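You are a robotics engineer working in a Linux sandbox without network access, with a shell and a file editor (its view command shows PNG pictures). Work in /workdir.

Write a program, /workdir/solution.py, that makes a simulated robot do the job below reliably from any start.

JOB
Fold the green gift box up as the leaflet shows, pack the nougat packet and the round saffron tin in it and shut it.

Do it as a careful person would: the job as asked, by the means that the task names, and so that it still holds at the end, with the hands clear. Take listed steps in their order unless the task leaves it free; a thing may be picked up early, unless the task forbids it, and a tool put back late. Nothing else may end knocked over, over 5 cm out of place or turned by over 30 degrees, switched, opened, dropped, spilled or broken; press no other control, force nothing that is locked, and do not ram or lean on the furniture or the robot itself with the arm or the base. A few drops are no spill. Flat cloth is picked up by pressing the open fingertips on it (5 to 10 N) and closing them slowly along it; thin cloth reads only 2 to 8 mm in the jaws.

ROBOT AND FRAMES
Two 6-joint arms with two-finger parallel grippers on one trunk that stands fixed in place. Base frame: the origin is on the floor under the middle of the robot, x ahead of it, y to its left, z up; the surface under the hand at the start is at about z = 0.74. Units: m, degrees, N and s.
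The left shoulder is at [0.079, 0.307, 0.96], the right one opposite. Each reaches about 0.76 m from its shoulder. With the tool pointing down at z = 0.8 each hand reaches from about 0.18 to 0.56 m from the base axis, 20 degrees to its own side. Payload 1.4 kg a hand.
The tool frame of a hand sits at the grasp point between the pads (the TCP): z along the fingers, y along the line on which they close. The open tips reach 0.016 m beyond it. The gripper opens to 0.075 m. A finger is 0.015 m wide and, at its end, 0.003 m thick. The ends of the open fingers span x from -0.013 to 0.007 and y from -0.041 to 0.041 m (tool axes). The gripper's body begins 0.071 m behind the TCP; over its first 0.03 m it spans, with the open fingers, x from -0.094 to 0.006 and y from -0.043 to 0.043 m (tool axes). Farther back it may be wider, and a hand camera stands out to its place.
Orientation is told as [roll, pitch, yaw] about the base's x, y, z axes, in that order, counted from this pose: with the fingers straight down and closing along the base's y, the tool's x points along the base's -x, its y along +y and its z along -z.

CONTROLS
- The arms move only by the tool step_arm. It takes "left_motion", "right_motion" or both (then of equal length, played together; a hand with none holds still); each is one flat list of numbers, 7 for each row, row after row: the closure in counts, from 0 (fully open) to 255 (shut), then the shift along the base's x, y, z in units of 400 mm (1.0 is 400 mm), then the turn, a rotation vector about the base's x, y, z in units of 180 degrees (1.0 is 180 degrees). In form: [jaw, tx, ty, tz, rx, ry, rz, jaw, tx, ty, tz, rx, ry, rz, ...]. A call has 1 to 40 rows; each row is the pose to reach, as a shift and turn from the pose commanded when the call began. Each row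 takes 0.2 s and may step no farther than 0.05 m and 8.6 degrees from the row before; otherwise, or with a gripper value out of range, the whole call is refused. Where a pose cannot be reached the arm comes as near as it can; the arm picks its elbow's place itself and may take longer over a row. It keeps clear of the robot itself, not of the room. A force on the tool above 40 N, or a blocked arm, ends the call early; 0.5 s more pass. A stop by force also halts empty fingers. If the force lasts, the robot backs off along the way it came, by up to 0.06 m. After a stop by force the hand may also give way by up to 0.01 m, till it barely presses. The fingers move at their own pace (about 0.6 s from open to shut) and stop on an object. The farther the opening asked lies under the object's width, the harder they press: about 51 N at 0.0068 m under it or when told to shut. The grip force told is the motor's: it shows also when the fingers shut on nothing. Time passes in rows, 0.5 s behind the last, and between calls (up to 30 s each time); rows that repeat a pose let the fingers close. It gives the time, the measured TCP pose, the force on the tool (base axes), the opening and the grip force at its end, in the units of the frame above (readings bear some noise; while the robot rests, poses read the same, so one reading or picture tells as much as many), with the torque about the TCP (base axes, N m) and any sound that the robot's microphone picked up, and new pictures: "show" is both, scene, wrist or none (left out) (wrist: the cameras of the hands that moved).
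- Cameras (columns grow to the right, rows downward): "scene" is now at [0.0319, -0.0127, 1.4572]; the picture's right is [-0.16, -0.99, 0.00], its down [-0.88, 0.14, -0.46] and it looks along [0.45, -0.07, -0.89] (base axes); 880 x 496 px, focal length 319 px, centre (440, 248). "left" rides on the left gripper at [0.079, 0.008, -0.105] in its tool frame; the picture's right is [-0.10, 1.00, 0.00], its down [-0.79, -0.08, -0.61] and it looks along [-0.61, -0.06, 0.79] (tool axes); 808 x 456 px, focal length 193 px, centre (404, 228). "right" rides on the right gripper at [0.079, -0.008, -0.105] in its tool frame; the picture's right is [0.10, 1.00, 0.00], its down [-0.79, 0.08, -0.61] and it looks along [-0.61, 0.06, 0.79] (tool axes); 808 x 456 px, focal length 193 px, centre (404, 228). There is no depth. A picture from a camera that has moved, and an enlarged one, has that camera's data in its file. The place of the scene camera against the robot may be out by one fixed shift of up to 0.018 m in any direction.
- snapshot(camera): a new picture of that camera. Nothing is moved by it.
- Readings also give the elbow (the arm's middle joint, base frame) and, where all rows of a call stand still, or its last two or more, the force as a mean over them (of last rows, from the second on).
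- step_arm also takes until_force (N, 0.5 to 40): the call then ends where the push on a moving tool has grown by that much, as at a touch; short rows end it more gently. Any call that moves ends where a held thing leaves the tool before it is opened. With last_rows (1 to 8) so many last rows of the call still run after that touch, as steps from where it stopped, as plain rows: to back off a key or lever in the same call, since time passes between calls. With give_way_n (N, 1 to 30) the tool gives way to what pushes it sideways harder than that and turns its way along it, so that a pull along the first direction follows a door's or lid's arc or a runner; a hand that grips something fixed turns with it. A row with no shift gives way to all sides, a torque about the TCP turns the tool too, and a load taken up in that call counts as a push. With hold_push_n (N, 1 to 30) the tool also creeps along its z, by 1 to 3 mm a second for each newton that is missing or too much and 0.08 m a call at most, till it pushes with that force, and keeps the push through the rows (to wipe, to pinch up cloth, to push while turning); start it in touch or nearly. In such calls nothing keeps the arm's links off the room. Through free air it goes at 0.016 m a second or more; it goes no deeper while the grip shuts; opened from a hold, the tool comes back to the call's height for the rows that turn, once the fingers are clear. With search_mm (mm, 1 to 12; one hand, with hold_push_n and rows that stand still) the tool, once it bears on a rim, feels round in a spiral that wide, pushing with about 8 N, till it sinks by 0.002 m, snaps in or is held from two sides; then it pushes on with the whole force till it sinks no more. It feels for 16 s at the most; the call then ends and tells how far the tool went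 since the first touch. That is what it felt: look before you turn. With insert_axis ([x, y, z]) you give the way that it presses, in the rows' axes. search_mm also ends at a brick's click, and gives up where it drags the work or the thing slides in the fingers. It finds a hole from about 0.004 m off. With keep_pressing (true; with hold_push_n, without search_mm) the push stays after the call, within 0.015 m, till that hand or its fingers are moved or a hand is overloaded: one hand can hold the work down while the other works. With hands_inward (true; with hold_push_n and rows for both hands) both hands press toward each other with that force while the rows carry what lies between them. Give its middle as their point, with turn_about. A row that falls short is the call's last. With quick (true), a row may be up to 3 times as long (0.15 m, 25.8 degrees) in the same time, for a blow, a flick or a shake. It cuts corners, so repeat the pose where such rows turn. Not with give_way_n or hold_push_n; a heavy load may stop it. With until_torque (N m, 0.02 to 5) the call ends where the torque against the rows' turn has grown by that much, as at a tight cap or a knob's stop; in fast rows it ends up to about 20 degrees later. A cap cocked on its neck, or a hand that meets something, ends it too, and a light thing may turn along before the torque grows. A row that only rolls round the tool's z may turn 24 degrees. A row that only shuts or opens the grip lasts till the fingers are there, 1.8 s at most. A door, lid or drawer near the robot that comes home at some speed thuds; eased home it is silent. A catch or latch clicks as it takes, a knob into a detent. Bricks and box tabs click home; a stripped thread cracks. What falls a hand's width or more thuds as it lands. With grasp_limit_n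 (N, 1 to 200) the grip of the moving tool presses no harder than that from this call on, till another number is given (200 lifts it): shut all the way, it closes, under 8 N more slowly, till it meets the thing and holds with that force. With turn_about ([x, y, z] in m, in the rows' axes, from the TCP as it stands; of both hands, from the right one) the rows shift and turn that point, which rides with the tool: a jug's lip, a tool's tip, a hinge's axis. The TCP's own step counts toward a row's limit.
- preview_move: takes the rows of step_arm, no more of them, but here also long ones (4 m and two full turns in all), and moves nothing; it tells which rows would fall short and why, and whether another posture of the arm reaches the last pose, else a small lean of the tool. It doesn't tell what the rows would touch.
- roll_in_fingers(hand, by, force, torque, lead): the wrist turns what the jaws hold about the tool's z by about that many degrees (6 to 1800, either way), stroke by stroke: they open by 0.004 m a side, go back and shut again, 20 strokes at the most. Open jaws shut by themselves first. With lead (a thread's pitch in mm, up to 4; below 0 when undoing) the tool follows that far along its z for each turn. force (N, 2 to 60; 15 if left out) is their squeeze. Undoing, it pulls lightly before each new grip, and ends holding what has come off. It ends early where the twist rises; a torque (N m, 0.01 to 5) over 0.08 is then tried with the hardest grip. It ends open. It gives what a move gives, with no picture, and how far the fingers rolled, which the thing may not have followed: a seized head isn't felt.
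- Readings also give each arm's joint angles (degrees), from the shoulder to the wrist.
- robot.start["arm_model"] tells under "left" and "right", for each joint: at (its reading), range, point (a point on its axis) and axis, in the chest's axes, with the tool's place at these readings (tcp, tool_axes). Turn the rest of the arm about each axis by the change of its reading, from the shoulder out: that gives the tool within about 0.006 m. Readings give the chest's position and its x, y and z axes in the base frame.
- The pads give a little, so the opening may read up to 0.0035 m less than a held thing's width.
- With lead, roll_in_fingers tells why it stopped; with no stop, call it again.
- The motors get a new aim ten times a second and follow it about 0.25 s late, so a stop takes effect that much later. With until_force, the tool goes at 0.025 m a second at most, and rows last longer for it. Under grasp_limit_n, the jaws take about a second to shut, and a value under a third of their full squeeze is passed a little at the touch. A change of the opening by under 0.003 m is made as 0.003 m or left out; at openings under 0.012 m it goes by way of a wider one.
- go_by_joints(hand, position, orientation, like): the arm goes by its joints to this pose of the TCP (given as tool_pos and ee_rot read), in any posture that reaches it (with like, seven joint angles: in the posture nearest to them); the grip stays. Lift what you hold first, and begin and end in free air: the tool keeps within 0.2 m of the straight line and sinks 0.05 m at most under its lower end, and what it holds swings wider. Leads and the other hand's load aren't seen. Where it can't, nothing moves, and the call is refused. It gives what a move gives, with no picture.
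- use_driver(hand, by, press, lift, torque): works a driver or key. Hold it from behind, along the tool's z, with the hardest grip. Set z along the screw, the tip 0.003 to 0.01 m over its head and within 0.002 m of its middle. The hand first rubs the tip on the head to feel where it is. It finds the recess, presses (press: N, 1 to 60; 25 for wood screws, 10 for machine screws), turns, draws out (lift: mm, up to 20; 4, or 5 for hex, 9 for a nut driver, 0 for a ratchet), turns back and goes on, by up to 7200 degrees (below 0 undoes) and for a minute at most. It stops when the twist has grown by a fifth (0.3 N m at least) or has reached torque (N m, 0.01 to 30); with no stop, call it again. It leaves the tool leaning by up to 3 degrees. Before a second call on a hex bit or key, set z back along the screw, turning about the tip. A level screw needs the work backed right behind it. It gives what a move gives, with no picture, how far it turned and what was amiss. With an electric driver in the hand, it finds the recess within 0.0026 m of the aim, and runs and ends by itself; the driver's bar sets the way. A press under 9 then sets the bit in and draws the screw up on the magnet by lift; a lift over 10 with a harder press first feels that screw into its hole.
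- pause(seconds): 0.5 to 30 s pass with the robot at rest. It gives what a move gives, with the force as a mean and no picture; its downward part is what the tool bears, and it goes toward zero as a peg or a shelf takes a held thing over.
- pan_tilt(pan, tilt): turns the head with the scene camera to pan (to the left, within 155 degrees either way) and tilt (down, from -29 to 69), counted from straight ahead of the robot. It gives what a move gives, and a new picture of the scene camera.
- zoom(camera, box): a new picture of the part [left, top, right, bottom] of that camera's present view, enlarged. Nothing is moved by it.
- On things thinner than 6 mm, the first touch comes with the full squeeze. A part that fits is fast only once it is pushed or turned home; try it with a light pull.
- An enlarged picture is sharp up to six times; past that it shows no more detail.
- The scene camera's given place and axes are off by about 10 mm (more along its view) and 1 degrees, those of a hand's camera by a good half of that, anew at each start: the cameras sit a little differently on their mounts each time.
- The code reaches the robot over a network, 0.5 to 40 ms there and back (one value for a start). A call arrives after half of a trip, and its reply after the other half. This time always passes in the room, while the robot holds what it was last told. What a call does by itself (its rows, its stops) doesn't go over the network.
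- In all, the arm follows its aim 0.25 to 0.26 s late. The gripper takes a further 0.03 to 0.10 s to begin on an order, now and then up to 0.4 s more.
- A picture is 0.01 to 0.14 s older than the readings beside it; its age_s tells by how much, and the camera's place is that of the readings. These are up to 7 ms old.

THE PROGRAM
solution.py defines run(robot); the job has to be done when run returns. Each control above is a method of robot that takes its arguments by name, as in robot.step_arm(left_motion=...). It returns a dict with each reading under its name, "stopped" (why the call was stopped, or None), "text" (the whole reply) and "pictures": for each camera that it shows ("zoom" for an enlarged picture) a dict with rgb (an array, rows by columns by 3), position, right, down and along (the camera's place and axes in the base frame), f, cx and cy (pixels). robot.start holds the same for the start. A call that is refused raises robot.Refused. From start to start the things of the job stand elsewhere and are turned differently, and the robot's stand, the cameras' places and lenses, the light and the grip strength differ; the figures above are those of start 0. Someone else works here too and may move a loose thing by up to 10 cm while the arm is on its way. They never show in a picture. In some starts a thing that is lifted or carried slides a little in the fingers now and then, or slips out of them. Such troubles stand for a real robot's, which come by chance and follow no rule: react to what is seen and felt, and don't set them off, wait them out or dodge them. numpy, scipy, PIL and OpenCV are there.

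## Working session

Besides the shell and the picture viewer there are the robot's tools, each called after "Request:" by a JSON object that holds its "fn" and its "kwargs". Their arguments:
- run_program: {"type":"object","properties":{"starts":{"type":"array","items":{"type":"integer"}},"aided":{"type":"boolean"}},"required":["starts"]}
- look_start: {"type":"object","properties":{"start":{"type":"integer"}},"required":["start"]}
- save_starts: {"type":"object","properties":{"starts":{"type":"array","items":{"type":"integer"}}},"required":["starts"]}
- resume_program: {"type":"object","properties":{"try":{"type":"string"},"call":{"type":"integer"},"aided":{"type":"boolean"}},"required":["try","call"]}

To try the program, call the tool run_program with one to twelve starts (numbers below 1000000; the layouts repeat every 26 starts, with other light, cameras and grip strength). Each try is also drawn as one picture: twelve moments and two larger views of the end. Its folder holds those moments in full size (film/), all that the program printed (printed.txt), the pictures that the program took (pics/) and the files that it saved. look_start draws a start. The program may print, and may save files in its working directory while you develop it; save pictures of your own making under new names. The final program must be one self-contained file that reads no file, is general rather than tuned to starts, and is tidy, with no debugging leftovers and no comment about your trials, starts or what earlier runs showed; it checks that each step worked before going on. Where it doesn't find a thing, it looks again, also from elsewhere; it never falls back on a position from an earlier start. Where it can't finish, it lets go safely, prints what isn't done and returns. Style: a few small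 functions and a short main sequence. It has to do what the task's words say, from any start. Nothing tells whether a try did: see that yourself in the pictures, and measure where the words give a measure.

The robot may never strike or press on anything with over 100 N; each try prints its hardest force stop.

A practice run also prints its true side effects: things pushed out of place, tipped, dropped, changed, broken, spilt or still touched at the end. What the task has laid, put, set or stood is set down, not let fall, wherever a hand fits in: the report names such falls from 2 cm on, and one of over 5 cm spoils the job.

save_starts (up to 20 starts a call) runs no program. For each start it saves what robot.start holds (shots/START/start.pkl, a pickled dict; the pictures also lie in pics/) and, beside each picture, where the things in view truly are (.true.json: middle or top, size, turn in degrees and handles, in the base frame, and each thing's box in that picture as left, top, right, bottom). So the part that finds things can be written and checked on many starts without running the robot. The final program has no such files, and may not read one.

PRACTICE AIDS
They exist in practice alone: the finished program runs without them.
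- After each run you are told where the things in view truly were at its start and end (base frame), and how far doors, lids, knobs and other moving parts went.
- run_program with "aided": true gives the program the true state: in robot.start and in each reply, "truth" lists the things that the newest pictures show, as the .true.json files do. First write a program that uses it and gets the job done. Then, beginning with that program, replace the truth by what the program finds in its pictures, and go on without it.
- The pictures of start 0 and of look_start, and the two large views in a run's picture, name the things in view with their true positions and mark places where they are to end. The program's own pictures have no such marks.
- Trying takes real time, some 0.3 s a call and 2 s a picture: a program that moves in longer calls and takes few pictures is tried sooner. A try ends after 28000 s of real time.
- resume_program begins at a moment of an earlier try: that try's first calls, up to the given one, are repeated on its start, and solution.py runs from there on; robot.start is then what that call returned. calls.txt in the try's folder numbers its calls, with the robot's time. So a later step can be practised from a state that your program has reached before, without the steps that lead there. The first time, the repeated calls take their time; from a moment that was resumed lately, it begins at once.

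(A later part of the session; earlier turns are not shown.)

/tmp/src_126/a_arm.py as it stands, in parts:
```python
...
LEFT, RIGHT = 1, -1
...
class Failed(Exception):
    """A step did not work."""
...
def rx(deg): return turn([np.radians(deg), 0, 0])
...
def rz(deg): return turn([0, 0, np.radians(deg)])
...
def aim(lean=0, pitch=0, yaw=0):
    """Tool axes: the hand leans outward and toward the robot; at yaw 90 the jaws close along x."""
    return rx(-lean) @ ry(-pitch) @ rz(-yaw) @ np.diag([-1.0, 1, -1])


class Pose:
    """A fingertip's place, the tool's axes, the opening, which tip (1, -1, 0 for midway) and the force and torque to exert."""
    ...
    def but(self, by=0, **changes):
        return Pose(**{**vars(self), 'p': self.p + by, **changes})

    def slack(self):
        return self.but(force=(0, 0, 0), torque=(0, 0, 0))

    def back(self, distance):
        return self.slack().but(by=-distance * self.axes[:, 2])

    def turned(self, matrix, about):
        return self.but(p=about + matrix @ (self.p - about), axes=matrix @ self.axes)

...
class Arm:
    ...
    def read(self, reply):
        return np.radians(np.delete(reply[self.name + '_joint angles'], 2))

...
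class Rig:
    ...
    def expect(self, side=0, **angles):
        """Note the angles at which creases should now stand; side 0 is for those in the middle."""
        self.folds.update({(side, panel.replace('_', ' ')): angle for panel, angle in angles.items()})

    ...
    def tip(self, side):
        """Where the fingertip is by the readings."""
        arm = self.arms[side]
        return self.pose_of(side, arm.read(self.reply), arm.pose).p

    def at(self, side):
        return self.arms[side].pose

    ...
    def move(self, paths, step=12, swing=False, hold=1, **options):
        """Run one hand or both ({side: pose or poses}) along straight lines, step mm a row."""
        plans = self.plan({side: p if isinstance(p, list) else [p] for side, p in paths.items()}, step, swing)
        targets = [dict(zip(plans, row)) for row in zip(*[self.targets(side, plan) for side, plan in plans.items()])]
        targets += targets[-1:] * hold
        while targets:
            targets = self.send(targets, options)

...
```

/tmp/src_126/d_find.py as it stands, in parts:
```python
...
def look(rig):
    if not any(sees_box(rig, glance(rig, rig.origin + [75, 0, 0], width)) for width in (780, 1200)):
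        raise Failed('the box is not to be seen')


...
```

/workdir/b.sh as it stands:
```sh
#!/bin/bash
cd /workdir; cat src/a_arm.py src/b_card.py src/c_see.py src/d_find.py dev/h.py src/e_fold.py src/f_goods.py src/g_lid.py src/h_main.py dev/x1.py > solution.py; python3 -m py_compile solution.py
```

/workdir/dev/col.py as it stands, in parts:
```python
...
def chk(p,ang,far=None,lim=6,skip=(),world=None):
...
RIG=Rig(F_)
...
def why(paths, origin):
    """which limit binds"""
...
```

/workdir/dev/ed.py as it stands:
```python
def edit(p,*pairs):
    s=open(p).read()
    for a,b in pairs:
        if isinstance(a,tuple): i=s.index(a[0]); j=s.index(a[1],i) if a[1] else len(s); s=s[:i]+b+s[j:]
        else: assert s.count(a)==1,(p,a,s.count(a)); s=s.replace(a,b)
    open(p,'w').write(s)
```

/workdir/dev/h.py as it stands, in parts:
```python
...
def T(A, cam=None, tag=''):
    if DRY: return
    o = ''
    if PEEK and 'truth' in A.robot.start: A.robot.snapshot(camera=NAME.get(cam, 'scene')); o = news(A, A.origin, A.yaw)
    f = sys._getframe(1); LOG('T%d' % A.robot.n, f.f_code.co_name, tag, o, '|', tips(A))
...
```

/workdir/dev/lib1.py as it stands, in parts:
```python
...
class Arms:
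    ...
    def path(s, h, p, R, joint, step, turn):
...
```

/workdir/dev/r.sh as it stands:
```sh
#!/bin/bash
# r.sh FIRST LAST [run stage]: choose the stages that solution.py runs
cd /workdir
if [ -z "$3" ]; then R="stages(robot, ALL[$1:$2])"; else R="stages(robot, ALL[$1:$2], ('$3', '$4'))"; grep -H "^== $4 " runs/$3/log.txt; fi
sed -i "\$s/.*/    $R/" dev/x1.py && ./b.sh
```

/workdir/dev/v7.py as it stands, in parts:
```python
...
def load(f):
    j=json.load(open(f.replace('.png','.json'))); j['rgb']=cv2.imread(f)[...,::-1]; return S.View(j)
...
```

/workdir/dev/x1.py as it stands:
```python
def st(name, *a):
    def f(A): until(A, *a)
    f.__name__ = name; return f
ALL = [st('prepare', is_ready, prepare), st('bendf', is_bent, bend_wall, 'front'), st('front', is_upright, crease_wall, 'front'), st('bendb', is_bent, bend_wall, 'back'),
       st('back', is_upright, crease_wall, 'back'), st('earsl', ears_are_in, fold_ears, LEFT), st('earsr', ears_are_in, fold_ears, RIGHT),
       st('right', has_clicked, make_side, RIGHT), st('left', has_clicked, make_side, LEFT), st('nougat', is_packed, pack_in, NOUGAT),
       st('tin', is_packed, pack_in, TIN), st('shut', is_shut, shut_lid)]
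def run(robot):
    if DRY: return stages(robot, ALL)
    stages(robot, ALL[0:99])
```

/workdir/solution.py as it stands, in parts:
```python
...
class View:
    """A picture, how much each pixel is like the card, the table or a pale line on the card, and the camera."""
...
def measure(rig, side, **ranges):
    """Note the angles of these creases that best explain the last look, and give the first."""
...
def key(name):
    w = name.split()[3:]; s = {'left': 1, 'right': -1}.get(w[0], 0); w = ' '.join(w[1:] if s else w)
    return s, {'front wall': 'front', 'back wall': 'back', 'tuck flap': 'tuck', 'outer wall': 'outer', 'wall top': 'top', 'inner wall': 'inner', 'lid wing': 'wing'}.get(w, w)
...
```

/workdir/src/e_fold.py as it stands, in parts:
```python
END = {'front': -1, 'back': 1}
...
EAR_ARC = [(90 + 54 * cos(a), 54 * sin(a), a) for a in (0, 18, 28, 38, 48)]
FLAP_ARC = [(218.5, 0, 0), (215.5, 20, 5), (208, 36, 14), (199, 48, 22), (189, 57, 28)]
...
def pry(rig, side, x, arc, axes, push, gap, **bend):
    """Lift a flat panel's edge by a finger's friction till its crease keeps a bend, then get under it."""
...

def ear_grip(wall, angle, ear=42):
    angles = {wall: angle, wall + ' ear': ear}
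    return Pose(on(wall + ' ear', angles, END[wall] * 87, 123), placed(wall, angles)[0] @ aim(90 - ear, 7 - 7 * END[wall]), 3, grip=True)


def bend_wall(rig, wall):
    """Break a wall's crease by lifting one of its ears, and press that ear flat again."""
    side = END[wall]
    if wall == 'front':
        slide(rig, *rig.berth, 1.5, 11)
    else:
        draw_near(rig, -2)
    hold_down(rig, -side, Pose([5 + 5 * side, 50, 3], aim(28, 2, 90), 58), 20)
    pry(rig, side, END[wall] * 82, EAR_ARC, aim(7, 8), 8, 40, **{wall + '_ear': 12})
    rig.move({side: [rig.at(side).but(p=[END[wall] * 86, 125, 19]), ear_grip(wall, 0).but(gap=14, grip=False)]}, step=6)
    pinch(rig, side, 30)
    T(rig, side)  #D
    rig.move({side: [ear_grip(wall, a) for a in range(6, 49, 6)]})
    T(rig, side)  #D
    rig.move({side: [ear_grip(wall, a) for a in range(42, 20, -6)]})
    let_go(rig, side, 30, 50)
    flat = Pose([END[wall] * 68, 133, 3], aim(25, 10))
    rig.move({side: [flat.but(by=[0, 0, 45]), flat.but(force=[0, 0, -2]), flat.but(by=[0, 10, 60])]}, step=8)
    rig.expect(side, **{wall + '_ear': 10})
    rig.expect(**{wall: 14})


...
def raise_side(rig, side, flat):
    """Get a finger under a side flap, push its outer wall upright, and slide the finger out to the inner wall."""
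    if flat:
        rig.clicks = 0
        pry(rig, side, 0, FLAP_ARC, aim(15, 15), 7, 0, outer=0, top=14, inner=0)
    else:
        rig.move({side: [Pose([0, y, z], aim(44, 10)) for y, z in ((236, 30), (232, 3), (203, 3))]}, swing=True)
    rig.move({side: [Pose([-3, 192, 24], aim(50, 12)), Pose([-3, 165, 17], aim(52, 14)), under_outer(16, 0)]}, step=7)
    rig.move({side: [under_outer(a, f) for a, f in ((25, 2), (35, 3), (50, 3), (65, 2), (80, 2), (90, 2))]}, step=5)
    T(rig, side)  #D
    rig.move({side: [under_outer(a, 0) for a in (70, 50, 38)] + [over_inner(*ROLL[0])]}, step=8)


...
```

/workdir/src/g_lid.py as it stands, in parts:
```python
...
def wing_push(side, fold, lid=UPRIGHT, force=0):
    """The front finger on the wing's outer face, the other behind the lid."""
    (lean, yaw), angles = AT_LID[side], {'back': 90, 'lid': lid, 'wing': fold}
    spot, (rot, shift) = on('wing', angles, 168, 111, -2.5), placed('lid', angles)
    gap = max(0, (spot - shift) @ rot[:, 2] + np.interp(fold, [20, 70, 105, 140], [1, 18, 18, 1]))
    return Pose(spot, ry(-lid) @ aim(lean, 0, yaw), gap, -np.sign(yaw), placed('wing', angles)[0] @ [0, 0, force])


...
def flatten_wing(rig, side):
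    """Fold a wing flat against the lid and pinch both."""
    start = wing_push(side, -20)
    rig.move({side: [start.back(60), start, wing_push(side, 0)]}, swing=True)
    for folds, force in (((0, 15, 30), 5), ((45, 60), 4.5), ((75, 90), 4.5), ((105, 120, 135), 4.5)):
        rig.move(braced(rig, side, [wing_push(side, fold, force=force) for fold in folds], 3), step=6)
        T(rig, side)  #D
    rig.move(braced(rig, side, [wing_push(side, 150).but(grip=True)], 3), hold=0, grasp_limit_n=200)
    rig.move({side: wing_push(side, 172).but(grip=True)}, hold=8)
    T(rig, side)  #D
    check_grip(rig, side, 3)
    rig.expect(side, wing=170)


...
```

```bash
cd /workdir && grep -H "RETRY\|TROUBLE" runs/131_start{16,17,19,20,22,23}/log.txt | cut -c1-230; for r in runs/131_start{16,17,19,20,22,23} runs/126_start*; do echo "## $r"; sed -n '/^== prepare/,/^== bendf/p' $r/log.txt | grep "pry\|bend_wall" | cut -c1-120; done
```

```text
runs/131_start23/log.txt:TROUBLE the left hand cannot reach [ 67. 160. 143.] ['shut_lid:1381', 'fold_wings:1339', 'flatten_wing:1307', 'move:268', 'plan:198']
runs/131_start23/log.txt:RETRY shut_lid
## runs/131_start16
T69 pry up Rfe=6 box(1,9,0)1 | l(-8,1,1) w57 F19 r(-1,-3,-9) w70 F6
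T72 pry top Rfe=43 box(1,9,0)1 | l(-8,2,0) w57 F17 r(-1,1,-12) w70 F3
L74 pry n260 moved(0,0)-0 Rfe=17 box(2,9,0)1 | l(-8,1,1) w57 F17 r(-3,3,-2) w40 F2
T78 bend_wall  Rfe=42 box(2,9,0)1 | l(-8,1,1) w57 F17 r(-3,1,-1) w2 F2
T80 bend_wall  FW=47 box(2,9,0)1 | l(-8,2,1) w57 F17 r(-3,1,1) w2 F5
## runs/131_start17
T69 pry up Rfe=4 box(8,-1,0)-1 | l(-7,2,0) w58 F19 r(-1,-2,-10) w70 F6
T72 pry top Rfe=43 box(8,-1,0)-1 | l(-7,2,0) w58 F18 r(-1,2,-12) w70 F2
L74 pry n264 moved(0,0)-0 Rfe=17 box(8,-1,0)-1 | l(-8,2,0) w58 F17 r(-3,3,-2) w40 F2
T78 bend_wall  Rfe=41 box(8,-1,0)-1 | l(-8,2,0) w58 F18 r(-4,0,-3) w2 F2
T80 bend_wall  FW=48 box(8,-1,0)-1 | l(-8,1,0) w58 F18 r(-5,0,0) w2 F5
## runs/131_start19
T77 pry up Rfe=4 box(8,6,0)1 | l(-7,1,0) w58 F20 r(1,-1,-9) w70 F6
T80 pry top Rfe=44 box(7,6,0)1 | l(-6,2,0) w58 F18 r(0,1,-12) w70 F3
L82 pry n253 moved(0,0)-0 Rfe=18 box(7,6,0)1 | l(-7,1,0) w58 F19 r(-3,1,0) w40 F8
T86 bend_wall  Rfe=41 box(7,6,0)1 | l(-6,1,1) w58 F19 r(-4,0,-2) w2 F2
T88 bend_wall  FW=47 box(7,6,0)1 | l(-6,1,1) w58 F18 r(-6,-1,0) w2 F6
## runs/131_start20
T71 pry up Rfe=8 box(-6,11,0)1 | l(-7,3,1) w57 F17 r(-1,-3,-7) w71 F6
T74 pry top Rfe=38 box(-6,11,0)1 | l(-7,3,1) w57 F18 r(-2,3,-15) w70 F4
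L76 pry n257 moved(0,0)-0 Rfe=14 box(-6,11,0)1 | l(-7,3,1) w57 F17 r(-4,2,-2) w40 F4
T80 bend_wall  Rfe=41 box(-6,11,0)1 | l(-7,3,1) w57 F17 r(-4,1,-1) w2 F3
T82 bend_wall  FW=47 box(-6,11,0)1 | l(-7,3,1) w57 F18 r(-4,0,2) w2 F4
## runs/131_start22
T69 pry up Rfe=9 box(0,4,0)0 | l(-6,1,1) w58 F17 r(-3,-4,-6) w70 F5
T72 pry top Rfe=34 box(-1,4,0)-1 | l(-6,1,1) w58 F17 r(-3,4,-15) w70 F4
L74 pry n256 moved(-1,1)-1 Rfe=13 box(0,3,0)-0 | l(-6,2,1) w58 F18 r(-2,1,-1) w40 F3
T78 bend_wall  Rfe=41 box(0,3,0)-0 | l(-6,1,1) w58 F17 r(-4,0,-2) w2 F3
T80 bend_wall  FW=48 box(0,3,0)-0 | l(-6,1,1) w58 F17 r(-4,0,2) w2 F5
## runs/131_start23
T68 pry up box(1,-9,0)-2 | l(-6,2,0) w58 F17 r(-3,-3,-13) w71 F7
T71 pry top Rfe=37 box(1,-9,0)-2 | l(-6,2,0) w58 F17 r(-3,3,-17) w71 F4
L73 pry n266 moved(0,0)-0 Rfe=14 box(1,-9,0)-1 | l(-6,2,0) w58 F17 r(-4,2,-1) w40 F8
T77 bend_wall  Rfe=41 box(1,-9,0)-1 | l(-6,2,0) w58 F17 r(-3,-1,-2) w2 F5
T79 bend_wall  FW=47 box(1,-9,0)-1 | l(-6,2,0) w58 F18 r(-2,0,0) w2 F6
## runs/126_start11
T62 pry up Rfe=7 box(-1,7,0)2 | l(-7,2,1) w58 F18 r(0,-2,-8) w70 F7
T65 pry top Rfe=37 box(-1,7,0)2 | l(-8,2,1) w58 F18 r(-1,5,-13) w70 F4
L67 pry n260 moved(0,0)-0 Rfe=14 box(-1,7,0)2 | l(-8,2,1) w58 F17 r(0,0,0) w40 F2
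T71 bend_wall  Rfe=41 box(-1,7,0)2 | l(-8,2,1) w58 F17 r(-4,0,-1) w2 F4
T73 bend_wall  FW=47 box(-1,7,0)2 | l(-8,2,1) w58 F19 r(-4,0,1) w2 F6
## runs/126_start13
T62 pry up Rfe=7 box(6,-7,0)-2 | l(-7,1,0) w57 F17 r(-3,-3,-9) w70 F6
T65 pry top Rfe=43 box(6,-7,0)-3 | l(-7,1,0) w57 F16 r(-3,0,-13) w70 F3
L67 pry n262 moved(0,0)-0 Rfe=17 box(7,-7,0)-3 | l(-7,1,1) w57 F16 r(-4,2,-2) w40 F7
T71 bend_wall  Rfe=41 box(6,-7,0)-3 | l(-7,1,0) w57 F17 r(-5,0,-2) w2 F3
T73 bend_wall  FW=48 box(7,-7,0)-2 | l(-7,1,1) w57 F17 r(-3,0,5) w2 F5
## runs/126_start14
T69 pry up Rfe=5 box(16,-6,0)-1 | l(-7,1,0) w57 F17 r(-1,-2,-9) w71 F6
T72 pry top Rfe=13 box(15,-4,0)-2 | l(-8,3,0) w57 F17 r(-3,-10,-13) w70 F2
L74 pry n253 moved(-1,2)-1 box(16,-7,0)-1 | l(-8,3,0) w57 F16 r(-4,1,-2) w40 F3
T78 bend_wall  Rfe=41 box(16,-7,0)-1 | l(-7,2,0) w57 F16 r(-5,1,-1) w2 F3
T80 bend_wall  FW=47 box(16,-7,0)-1 | l(-7,3,0) w57 F15 r(-4,1,2) w2 F6
## runs/126_start2
T76 pry up Rfe=9 box(0,1,0)-1 | l(-7,1,1) w58 F18 r(-3,-2,-7) w71 F6
T79 pry top Rfe=43 box(0,1,0)-1 | l(-7,1,1) w58 F17 r(-3,1,-12) w71 F3
L81 pry n256 moved(0,0)-0 Rfe=17 | l(-7,1,1) w58 F18 r(-3,3,-2) w40 F7
T85 bend_wall  Rfe=41 | l(-8,1,1) w58 F17 r(-5,1,-2) w2 F2
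T87 bend_wall  FW=48 | l(-8,1,1) w58 F17 r(-4,0,3) w2 F5
## runs/126_start22
T69 pry up Rfe=10 box(0,4,0)-0 | l(-6,3,1) w58 F16 r(-4,-4,-6) w70 F6
T72 pry top Rfe=35 box(-1,4,0)-0 | l(-6,3,1) w58 F17 r(-4,3,-16) w70 F3
L74 pry n260 moved(-1,1)-1 Rfe=13 box(0,3,0)0 | l(-6,3,1) w58 F17 r(0,-1,-1) w40 F3
T78 bend_wall  Rfe=41 box(0,3,0)0 | l(-5,2,1) w58 F18 r(-4,1,-2) w2 F2
T80 bend_wall  FW=48 box(0,3,0)0 | l(-5,3,1) w58 F16 r(-4,0,2) w2 F6
## runs/126_start24
T69 pry up Rfe=7 box(3,-8,0)-2 | l(-6,1,0) w58 F17 r(-2,-3,-8) w70 F7
T72 pry top Rfe=11 box(2,-6,0)-3 | l(-7,2,1) w58 F17 r(-2,-16,-9) w70 F2
L74 pry n255 moved(-1,2)-1 box(3,-8,0)-2 | l(-7,2,1) w58 F16 r(-4,2,-2) w40 F2
T78 bend_wall  Rfe=41 box(3,-8,0)-2 | l(-7,2,1) w58 F16 r(-6,0,-3) w2 F3
T80 bend_wall  FW=48 box(3,-8,0)-2 | l(-6,2,1) w58 F18 r(-4,2,3) w2 F6
## runs/126_start6
T71 pry up Rfe=7 box(9,-13,0)-3 | l(-6,2,0) w58 F17 r(-3,-4,-8) w71 F5
T74 pry top Rfe=38 box(9,-13,0)-3 | l(-6,2,1) w58 F17 r(-3,2,-12) w71 F4
L76 pry n269 moved(-1,1)-1 Rfe=15 box(10,-13,0)-2 | l(-6,2,1) w58 F15 r(-4,2,-2) w40 F7
T80 bend_wall  Rfe=41 box(10,-13,0)-2 | l(-7,1,1) w58 F17 r(-4,1,-2) w3 F2
T82 bend_wall  FW=47 box(10,-13,0)-2 | l(-7,1,1) w58 F19 r(-4,0,3) w3 F5
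## runs/126_start7
T62 pry up Rfe=8 box(5,-1,0)-1 | l(-6,2,1) w58 F18 r(0,-2,-7) w71 F6
T65 pry top Rfe=41 box(5,-1,0)-1 | l(-6,2,1) w58 F16 r(-1,1,-13) w70 F4
L67 pry n260 moved(-1,0)-0 Rfe=17 box(5,-1,0)-0 | l(-6,1,1) w58 F15 r(-3,1,-2) w40 F2
T71 bend_wall  Rfe=42 box(5,-1,0)-0 | l(-6,1,1) w58 F18 r(-4,0,-2) w2 F2
T73 bend_wall  FW=48 box(5,-1,0)-0 | l(-6,1,1) w58 F17 r(-5,-1,2) w2 F6
```

```bash
cd /workdir && cat > dev/v13.py <<'E'
import sys; sys.path.insert(0,'/workdir')
import pickle, time, glob, cv2, numpy as np, solution as S
from solution import *
S.DRY=True
class A(Rig):
    def __init__(s): pass
for run in sorted(glob.glob('/workdir/runs/1[23][61]_start*')):
    if '/121_' in run or '/136_' in run: continue
    o=[]; last={}
    for f in sorted(glob.glob(run+'/look*.pkl')):
        d=pickle.load(open(f,'rb')); fo=d['before'][2]
        last.update({key(t['name']):t['now'] for t in d['truth'] or [] if 'now' in t})
        if d['where'] not in('hold_down',): continue
        if fo.get((0,'front'),0)<7: side,w=-1,'front'
        elif fo.get((0,'front'),0)>80 and fo.get((0,'back'),0)<7: side,w=1,'back'
        else: continue
        r=A(); r.view=View({**d['pic'],'rgb':cv2.imdecode(d['pic']['rgb'],-1)},d['cam']); r.origin,r.yaw,r.folds=d['after']; r.folds=dict(r.folds)
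        o.append('%s %d[%.0f]'%(w[0],measure(r,side,**{w+'_ear':range(0,46,3)}),last.get((side,w+' ear'),-1)))
    print(run[-11:],*o)
E
python3 dev/v13.py; sed -n '/^== tin/,$p' runs/131_start23/log.txt | cut -c1-170;  for r in 16 17 19 20 22; do grep -A3 "shut_lid" runs/131_start$r/log.txt | head -4 | cut -c1-130; done
```

```text
126_start11 f 0[0] b 3[0]
126_start13 f 0[0] b 0[1]
126_start14 f 0[0] b 0[0]
/126_start2 f 0[0] b 3[1]
126_start22 f 0[0] b 0[0]
126_start24 f 3[0] b 0[0]
/126_start6 f 0[0] b 0[0]
/126_start7 f 0[0] b 0[0]
131_start16 f 0[0] b 0[0]
131_start17 f 0[0] b 0[0]
131_start18 f 0[0] f 0[2] f 18[20] f 33[33] f 36[35] f 36[37]
131_start19 f 0[0] b 0[1]
131_start20 f 0[0] b 3[0]
131_start22 f 3[0] b 0[0]
131_start23 f 0[0] b 0[1]
/131_start4 f 0[0] f 9[14] f 27[28] f 33[33] f 33[35] f 36[35]
== tin 403 1344s
  measured 0 {'lid': -20} [-18.6]
T406 fold_wings  LID=-7 box(10,-9,0)-1 | l(-3,-2,0) w3 F3
L409 fold_wings n207 moved(-3,-2)-1 LID=-2 box(-3,-9,2)-1 tilt 1 | l(-4,-2,-3) w2 F1
T412 flatten_wing  Rwg=41 box(0,-4,1)-1 | l(0,2,-4) w2 F3 r(-10,-3,-6) w17 F6
T414 flatten_wing  Rwg=66 box(0,-4,1)-1 | l(-1,-1,-3) w2 F2 r(-13,-3,-6) w39 F3
T416 flatten_wing  Rwg=89 box(0,-5,1)-1 | l(-2,-1,-4) w2 F3 r(-12,-4,-5) w47 F4
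T418 flatten_wing  Rwg=129 box(1,-6,1)-0 | l(-4,-1,-4) w2 F4 r(2,-1,-3) w28 F6
T421 flatten_wing  LID=1 Rwg=172 box(-2,0,1)-1 | l(-4,3,-4) w2 F4 r(-2,4,-4) w4 F5
L425 fold_wings n206 moved(3,11)-2 box(-2,-8,0)-1 | l(1,-1,-2) w40 F3 r(-1,2,-4) w4 F6
TROUBLE the left hand cannot reach [ 67. 160. 143.] ['shut_lid:1381', 'fold_wings:1339', 'flatten_wing:1307', 'move:268', 'plan:198']
L430 withdraw n219 moved(5,2)3 Rwg=103[170] box(-2,-8,0)-1 | 
  measured 0 {'lid': -9} [1.1]
RETRY shut_lid
L438 withdraw n247 moved(0,1)-1 Rwg=102[170] box(-2,-7,0)-1 | 
  measured 0 {'lid': -10} [1.1]
T441 fold_wings  LID=-7 box(1,-7,1)-1 | l(-3,-1,-3) w3 F0
L444 fold_wings n198 moved(-4,-1)-1 LID=-0 Rwg=102[170] box(-2,-7,1)-1 tilt 1 | l(-4,0,-3) w2 F2
T447 flatten_wing  box(12,-3,1)2 | l(7,5,-4) w2 F2 r(-28,-7,-8) w17 F2
T449 flatten_wing  box(12,-4,1)1 | l(6,3,-4) w2 F1 r(-22,-8,-2) w39 F3
T451 flatten_wing  box(4,-8,1)-0 | l(-1,-3,-4) w2 F2 r(-5,-9,2) w49 F2
T453 flatten_wing  Rwg=151 box(-2,-8,1)-0 | l(-6,-3,-4) w2 F4 r(7,-4,3) w29 F4
T456 flatten_wing  Rwg=172 box(0,-3,1)-1 | l(-4,2,-5) w2 F2 r(-2,0,2) w5 F6
L460 fold_wings n215 moved(3,6)-1 box(-2,-8,0)-1 | l(0,1,-3) w40 F4 r(-1,-1,1) w5 F7
T463 flatten_wing  Lwg=35 box(-2,-6,0)0 | l(-5,-2,-5) w17 F7 r(4,-1,1) w5 F9
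T465 flatten_wing  Lwg=75 box(-1,-5,0)-1 | l(-8,-3,-4) w40 F6 r(2,-4,1) w5 F8
T467 flatten_wing  Lwg=104 box(0,-4,0)-1 | l(-6,-5,-3) w50 F5 r(0,-5,2) w5 F6
T469 flatten_wing  Lwg=145 box(1,-3,0)-2 | l(4,1,-2) w28 F5 r(-3,-6,2) w5 F8
T472 flatten_wing  Lwg=172 box(0,-6,1)-1 | l(-1,7,-3) w5 F6 r(0,-2,2) w5 F6
L477 fold_wings n110 moved(9,6)-3 LID=34 Lwg=97 box(-1,-8,1)-2 | r(1,0,2) w5 F7
T480 fold_tuck  LID=38 TK=24 box(2,-7,0)-1 | l(-8,3,-6) w24 F8 r(3,0,-2) w5 F3
T482 fold_tuck  TK=57 box(1,-7,0)-1 | l(-6,4,-8) w41 F7 r(-1,-2,-1) w5 F1
T484 fold_tuck  TK=92 box(1,-7,0)-1 | l(-3,5,-9) w47 F7 r(-4,-3,-2) w5 F5
T486 fold_tuck  TK=113 box(1,-7,0)-1 | l(1,4,-7) w48 F7 r(-4,-3,-1) w5 F6
T488 fold_tuck  TK=117 box(1,-7,0)-1 | l(-2,2,-3) w38 F4 r(0,-2,0) w5 F3
T492 shut_lid  LID=79 Rwg=103 TK=99 box(-1,2,0)1 | l(-12,4,-10) w38 F4 r(-1,2,-1) w49 F2
  !493 ['stopped in row 4 (left hand): the held thing left the tool; the commanded pose is now the measured one']
T495 shut_lid  box(-1,2,0)1 | l(-6,7,-9) w66 F2 r(-8,4,1) w49 F2
T497 shut_lid  LID=92 TK=88 box(-1,3,0)1 | l(-6,7,-6) w68 F18 r(-7,4,1) w49 F2
L506 withdraw n143 moved(0,11)2 box(-1,-8,0)-1 | 
  measured 0 {'lid': 93} [91.5]
== shut 506 1713s
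T454 shut_lid  LID=82 Rwg=103 TK=97 box(1,14,0)3 | l(-13,5,-12) w37 F3 r(-7,4,-5) w49 F2
T456 shut_lid  box(1,14,0)3 | l(-5,6,-10) w66 F3 r(-7,4,-6) w49 F2
T458 shut_lid  LID=92 TK=88 box(1,14,0)3 | l(-7,10,-6) w69 F21 r(-7,3,-5) w49 F2
L467 withdraw n123 moved(0,7)1 box(1,8,0)2 | 
T462 shut_lid  LID=82 Rwg=104 TK=106 box(4,6,0)3 | l(-12,2,-11) w36 F5 r(-3,3,-5) w49 F3
T464 shut_lid  LID=82 TK=96 box(6,5,0)3 | l(-8,9,-12) w66 F2 r(-3,3,-5) w49 F2
T466 shut_lid  LID=92 TK=88 box(6,5,0)3 | l(-8,10,-6) w69 F22 r(-3,3,-5) w49 F3
L475 withdraw n131 moved(-1,6)3 box(7,-1,0)-0 | 
T464 shut_lid  LID=81 Rwg=103 TK=97 box(5,12,0)4 | l(-13,2,-11) w38 F5 r(-5,3,-6) w48 F3
T466 shut_lid  box(5,12,0)4 | l(-9,8,-11) w65 F2 r(-5,3,-6) w48 F2
T468 shut_lid  LID=92 TK=88 box(5,12,0)4 | l(-8,10,-6) w68 F22 r(-5,3,-6) w48 F3
L477 withdraw n140 moved(-2,7)3 box(6,6,0)2 | 
T470 shut_lid  LID=77 Rwg=103 TK=109 box(-9,17,0)6 | l(-9,2,-8) w38 F4 r(-3,1,-2) w49 F2
  !471 ['stopped in row 7 (left hand): the held thing left the tool; the commanded pose is now the measured one']
T473 shut_lid  LID=74 TK=102 box(-6,17,0)6 | l(-1,5,-5) w66 F4 r(-3,2,-3) w49 F3
T475 shut_lid  LID=92 TK=88 box(-17,21,0)7 | l(-11,11,-6) w69 F24 r(-3,2,-2) w49 F3
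T460 shut_lid  LID=82 Rwg=103 TK=98 box(-4,7,0)2 | l(-14,2,-12) w36 F5 r(-3,3,-4) w48 F4
T462 shut_lid  box(-2,8,0)2 | l(-9,7,-11) w66 F2 r(-2,4,-3) w48 F3
T464 shut_lid  LID=92 TK=88 box(-2,8,0)2 | l(-10,11,-7) w69 F24 r(-2,4,-3) w48 F4
L473 withdraw n129 moved(-1,6)2 box(0,2,0)0 | 
```

```bash
cd /workdir && python3 - <<'E'
import sys; sys.path.insert(0,'/workdir/dev'); sys.path.insert(0,'/workdir')
from col import *
import pickle
d=pickle.load(open('runs/131_start23/look425.pkl','rb')); print(d['after'][:2])
for r in ('16','17','19','20','22'):
    import glob
    L=[pickle.load(open(f,'rb')) for f in sorted(glob.glob('runs/131_start%s/look4*.pkl'%r))]
    print(r,[(l['after'][0][:2].round(),round(l['after'][1],1)) for l in L if l['where']=='fold_wings'])
st=wing_push(LEFT,-20)
for yaw in (-4,-1,2):
    RIG.yaw=yaw
    for o in ((385,85),(385,115),(400,100),(400,115)):
        print(yaw,o,[why({1:p},o) for p in (st.back(60),st,wing_push(1,30,force=5),wing_push(1,90),wing_push(1,172))])
E
```

```text
(array([396.8, 110. , 740. ]), np.float64(-4.855987275723628))
16 [(array([390.,  99.]), np.float64(0.7)), (array([392., 109.]), np.float64(-1.3)), (array([397., 116.]), np.float64(-4.2))]
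17 [(array([386.,  91.]), np.float64(2.0)), (array([389.,  99.]), np.float64(-0.6)), (array([394., 110.]), np.float64(-3.7))]
19 [(array([391.,  96.]), np.float64(1.7)), (array([392., 104.]), np.float64(-0.0)), (array([398., 115.]), np.float64(-4.0))]
20 [(array([390.,  90.]), np.float64(1.7)), (array([392.,  97.]), np.float64(-0.2)), (array([398., 105.]), np.float64(-3.9))]
22 [(array([384.,  91.]), np.float64(2.7)), (array([387., 101.]), np.float64(-0.3)), (array([391., 110.]), np.float64(-4.1))]
-4 (385, 85) ['l J4:7 j3=72 tr206', 'l J4:25 j3=83 tr213', 'l J4:27 j3=89 tr218', 'l J5:29 j3=93 tr224', 'l J5:28 j3=98 tr225']
-4 (385, 115) ['l J4:0 j3=66 tr195', 'l J4:18 j3=78 tr206', 'l J4:19 j3=84 tr211', 'l J4:26 j3=89 tr218', 'l J5:29 j3=94 tr224']
-4 (400, 100) ['l J4:1 j3=63 tr194', 'l J4:19 j3=75 tr204', 'l J4:21 j3=81 tr210', 'l J4:28 j3=86 tr216', 'l J5:29 j3=91 tr222']
-4 (400, 115) ['l out', 'l J4:15 j3=72 tr200', 'l J4:17 j3=78 tr206', 'l J4:24 j3=84 tr213', 'l J5:29 j3=89 tr220']
-1 (385, 85) ['l J4:13 j3=80 tr214', 'l J5:29 j3=90 tr220', 'l J5:30 j3=95 tr222', 'l J5:29 j3=99 tr223', 'l J5:28 j3=103 tr223']
-1 (385, 115) ['l J4:6 j3=74 tr204', 'l J4:23 j3=85 tr213', 'l J4:25 j3=90 tr217', 'l J5:30 j3=95 tr222', 'l J5:29 j3=99 tr223']
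-1 (400, 100) ['l J4:7 j3=71 tr203', 'l J4:25 j3=82 tr211', 'l J4:27 j3=88 tr216', 'l J5:29 j3=92 tr222', 'l J5:28 j3=97 tr225']
-1 (400, 115) ['l J4:4 j3=68 tr197', 'l J4:21 j3=80 tr207', 'l J4:23 j3=85 tr212', 'l J5:30 j3=90 tr219', 'l J5:29 j3=95 tr225']
2 (385, 85) ['l J4:19 j3=87 tr222', 'l J5:29 j3=97 tr222', 'l J5:29 j3=101 tr217', 'l J5:28 j3=105 tr216', 'l J5:28 j3=109 tr216']
2 (385, 115) ['l J4:11 j3=81 tr212', 'l J4:29 j3=91 tr219', 'l J5:30 j3=96 tr217', 'l J5:29 j3=101 tr216', 'l J5:28 j3=105 tr219']
2 (400, 100) ['l J4:13 j3=79 tr212', 'l J5:29 j3=89 tr218', 'l J5:30 j3=94 tr221', 'l J5:29 j3=99 tr222', 'l J5:28 j3=102 tr223']
2 (400, 115) ['l J4:10 j3=76 tr206', 'l J4:28 j3=86 tr214', 'l J4:29 j3=92 tr219', 'l J5:29 j3=96 tr221', 'l J5:28 j3=100 tr223']
```

```bash
cd /workdir && python3 - <<'E'
import sys; sys.path.insert(0,'/workdir/dev'); sys.path.insert(0,'/workdir')
from col import *
st=wing_push(LEFT,-20); RIG.yaw=-5
ang={'front':90,'back':90,'lid':2,'front ear':90,'back ear':90,'outer':90,'top':80,'inner':100,'wing':0}
print(st.p,st.gap)
for name,p in dict(b60=st.back(60),b45=st.back(45),low=st.back(50).but(by=[0,0,-25]),lean50=st.back(55).turned(rx(10),st.back(55).p),lean70=st.back(55).turned(rx(-10),st.back(55).p),rz=st.back(55).turned(rz(8),st.back(55).p),rzm=st.back(55).turned(rz(-8),st.back(55).p)).items():
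    print(name,p.p.round(),[why({1:p},o) for o in ((397,110),(403,120))],chk(p,ang,lim=20))
E
```

```text
[ 68.4 107.9 113.4] 0
b60 [ 67. 160. 143.] ['l out', 'l out'] 
b45 [ 68. 147. 136.] ['l J4:1 j3=62 tr192', 'l out'] wing/f+:15 wing/f-:17
low [ 67. 151. 113.] ['l J4:3 j3=62 tr184', 'l out'] wing/f+:18 wing/f-:19
lean50 [ 67. 156. 141.] ['l J4:7 j3=66 tr207', 'l J4:4 j3=61 tr201'] 
lean70 [ 67. 156. 141.] ['l out', 'l out'] 
rz [ 67. 156. 141.] ['l J4:15 j3=76 tr208', 'l J4:11 j3=71 tr202'] 
rzm [ 67. 156. 141.] ['l out', 'l out'] 
```

```bash
cd /workdir && python3 - <<'E'
import sys; sys.path.insert(0,'dev')
from ed import edit
edit('src/g_lid.py',("""    rig.move({side: [start.back(60), start, wing_push(side, 0)]}, swing=True)
""","""    rig.move({side: [start.back(60).but(axes=rz(10 * side) @ start.axes), start, wing_push(side, 0)]}, swing=True)
"""))
s=open('src/e_fold.py').read()
a=s.index('def pry'); b=s.index('def ear_grip')
s=s[:a]+'''def pry(rig, side, x, arc, axes, push):
    """Lift a flat panel's edge by a finger's friction till its crease keeps a bend."""
    y = arc[0][0]
    edge = Pose([x, y + 1, 5 * abs(axes[2, 0])], axes, 70, 1)
    beside = edge.but(by=[0, 9, 0])
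    above = [beside.but(by=[0, 0, 30]), beside.but(by=[0, 0, 8])]
    rising = [edge.but(by=[0, at - y, z], force=rx(slope) @ [0, -push, 0]) for at, z, slope in arc]
    rig.move({side: above}, swing=True, hold=0)
    for down in (2.5, 4, 3, 5):
        rig.move({side: [beside.but(by=[0, 0, -3]), beside.but(force=[0, 0, -down]), edge.but(force=[0, -2.5, -down]),
                         edge.but(force=[0, -push, -down])]}, step=4)
        rig.move({side: rising[:2]}, step=6)
        T(rig, side, tag='up')  #D
        if rig.tip(side)[1] > rising[1].p[1] - 15:
            break
        rig.move({side: above}, hold=0)
    else:
        raise Failed('the finger keeps slipping off the edge')
    rig.move({side: rising[2:]}, step=6)
    sag = np.clip(rising[-1].p[2] - rig.tip(side)[2] - 4, 0, 12)
    rig.move({side: rising[-1].but(by=[0, 0, sag])}, step=6)
    T(rig, side, tag='top')  #D
    rig.move({side: [rig.at(side).slack(), edge.but(p=[x, y + 18, 33])]}, hold=0)


def get_under(rig, side, x, y, gap):
    """Feel for the table beside a bent panel's edge, and slide a finger in just clear of it."""
    low = Pose([x, y + 14, 3], aim(44, 10), gap, 1)
    rig.move({side: [low.but(by=[0, 4, 22], gap=70), low.but(by=[0, 4, 8]), low.but(force=[0, 0, -4])]}, swing=True)
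    T(rig, side, tag='low')  #D
    z = np.clip(rig.tip(side)[2] + 5, 1, 10)
    rig.move({side: low.but(p=[x, y + 14, z])}, step=3)
    look(rig)
    rig.move({side: low.but(p=[x, y - 15, z + 2])}, step=6, hold=0)
    T(rig, side, tag='in %.1f' % z)  #D


'''+s[b:]
s=s.replace("""    pry(rig, side, END[wall] * 82, EAR_ARC, aim(7, 8), 8, 40, **{wall + '_ear': 12})
""","""    if measure(rig, side, **{wall + '_ear': range(0, 46, 3)}) < 15:
        pry(rig, side, END[wall] * 82, EAR_ARC, aim(7, 8), 8)
        rig.expect(side, **{wall + '_ear': 14})
    get_under(rig, side, END[wall] * 82, EAR_ARC[0][0], 44)
""")
s=s.replace("""        pry(rig, side, 0, FLAP_ARC, aim(15, 15), 7, 0, outer=0, top=14, inner=0)
    else:
        rig.move({side: [Pose([0, y, z], aim(44, 10)) for y, z in ((236, 30), (232, 3), (203, 3))]}, swing=True)
""","""        pry(rig, side, 0, FLAP_ARC, aim(15, 15), 7)
        rig.expect(side, top=14)
    get_under(rig, side, 0, FLAP_ARC[0][0], 0)
""")
open('src/e_fold.py','w').write(s)
E
./b.sh; SW=12 python3 dev/dry.py 350,130 2>&1 | tail -32 | cut -c1-200; python3 dev/dry.py 350,190 2>&1 | tail -22 | cut -c1-200; grep -h "pry top" runs/131_start{16,17,19,20,22,23}/log.txt | grep -v Rfe | cut -c1-130
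```

```text
[350.0, 130.0, 740.0]
   get_under:855<bend_wall:880 r*front_ear/f+=12@4/16
   crease_back:960<crease_wall:916 r*table/cam=1@4/26
   withdraw:774<until:1439 lJ4=2@3/4
   park:498<withdraw:775 lJ4=3@0/14
   withdraw:774<until:1439 rJ6=4@3/4
ok
[350.0, 190.0, 740.0]
   cal:43<prepare:1423 lJ4=4@17/18
   bend_wall:884<until:1435 l inner/cam=2@12/13
   press:734<hold_down:740 l front/body=-1@21/31
   crease_back:956<crease_wall:916 r table/cam=-4@26/38
   crease_back:960<crease_wall:916 r*table/cam=1@4/26
   square:1055<make_side:1143 r lid/body=-1@7/8 r wing/body=-1@7/8
   click_side:1129<make_side:1152 rtrunk=4@7/8
   let_go:763<withdraw:772 rtrunk=3@5/6
   flatten_wing:1322<fold_wings:1345 r wing/body=2@0/1
   flatten_wing:1322<fold_wings:1349 l wing/body=0@0/1
   withdraw:774<until:1439 rJ6=4@3/4
ok
T138 pry top Lbe=46 box(2,7,0)-0 | l(-1,-3,-11) w70 F3 r(-9,6,-1) w58 F17
T263 pry top Riw=15 Row=13 Rtp=34 box(2,7,0)2 | l(-6,3,2) w47 F16 r(0,-10,-1) w70 F2
T309 pry top Liw=15 Low=15 Ltp=28 box(2,8,0)1 | l(-7,-7,-6) w70 F3 r(-8,5,0) w46 F17
T138 pry top Lbe=41 box(7,-1,0)-1 | l(-2,2,-12) w70 F4 r(-7,5,-2) w58 F18
T263 pry top Riw=16 Row=15 Rtp=33 box(7,-1,0)-0 | l(-8,3,1) w47 F16 r(0,-13,-3) w70 F4
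T308 pry top Liw=15 Low=17 Ltp=25 box(7,-1,0)-1 | l(-7,-8,-8) w70 F2 r(-7,5,-1) w47 F16
T146 pry top Lbe=46 box(7,6,0)1 | l(-4,-3,-12) w70 F3 r(-9,3,-1) w58 F17
T271 pry top Riw=18 Row=15 Rtp=30 box(7,5,0)1 | l(-8,2,1) w47 F15 r(-1,-12,-3) w70 F2
T317 pry top Liw=14 Low=16 Ltp=25 box(7,6,0)2 | l(-7,-8,-8) w70 F2 r(-11,6,0) w46 F16
T140 pry top Lbe=41 box(-6,8,0)1 | l(-1,0,-11) w70 F4 r(-8,4,-1) w58 F18
T265 pry top Riw=15 Rtp=45 box(-6,9,0)2 | l(-7,3,1) w47 F14 r(-1,-10,-2) w70 F3
T314 pry top Liw=14 Low=8 Ltp=38 box(-5,10,0)1 | l(-3,-7,-4) w70 F3 r(-7,4,0) w47 F14
T138 pry top Lbe=60 | l(-8,-12,-16) w70 F2 r(-8,5,-1) w58 F17
T263 pry top Riw=13 Row=24 Rtp=21 | l(-8,0,2) w47 F14 r(-1,-13,-3) w70 F2
T308 pry top Liw=13 Low=18 Ltp=28 box(0,2,0)0 | l(-7,-10,-8) w70 F2 r(-8,8,1) w47 F16
T137 pry top Lbe=46 box(1,-8,0)-1 | l(-3,-2,-10) w70 F4 r(-7,6,0) w58 F19
T262 pry top Riw=15 Rtp=43 box(1,-9,0)-1 | l(-6,1,1) w47 F16 r(-3,-8,-2) w70 F5
T310 pry top Liw=14 Low=8 Ltp=39 box(-2,-7,0)-1 | l(-4,-7,-5) w70 F3 r(-5,6,1) w47 F17
```

```bash
cd /workdir && dev/r.sh 0 99 && grep -n "def get_under" solution.py
```

```text
852:def get_under(rig, side, x, y, gap):
```

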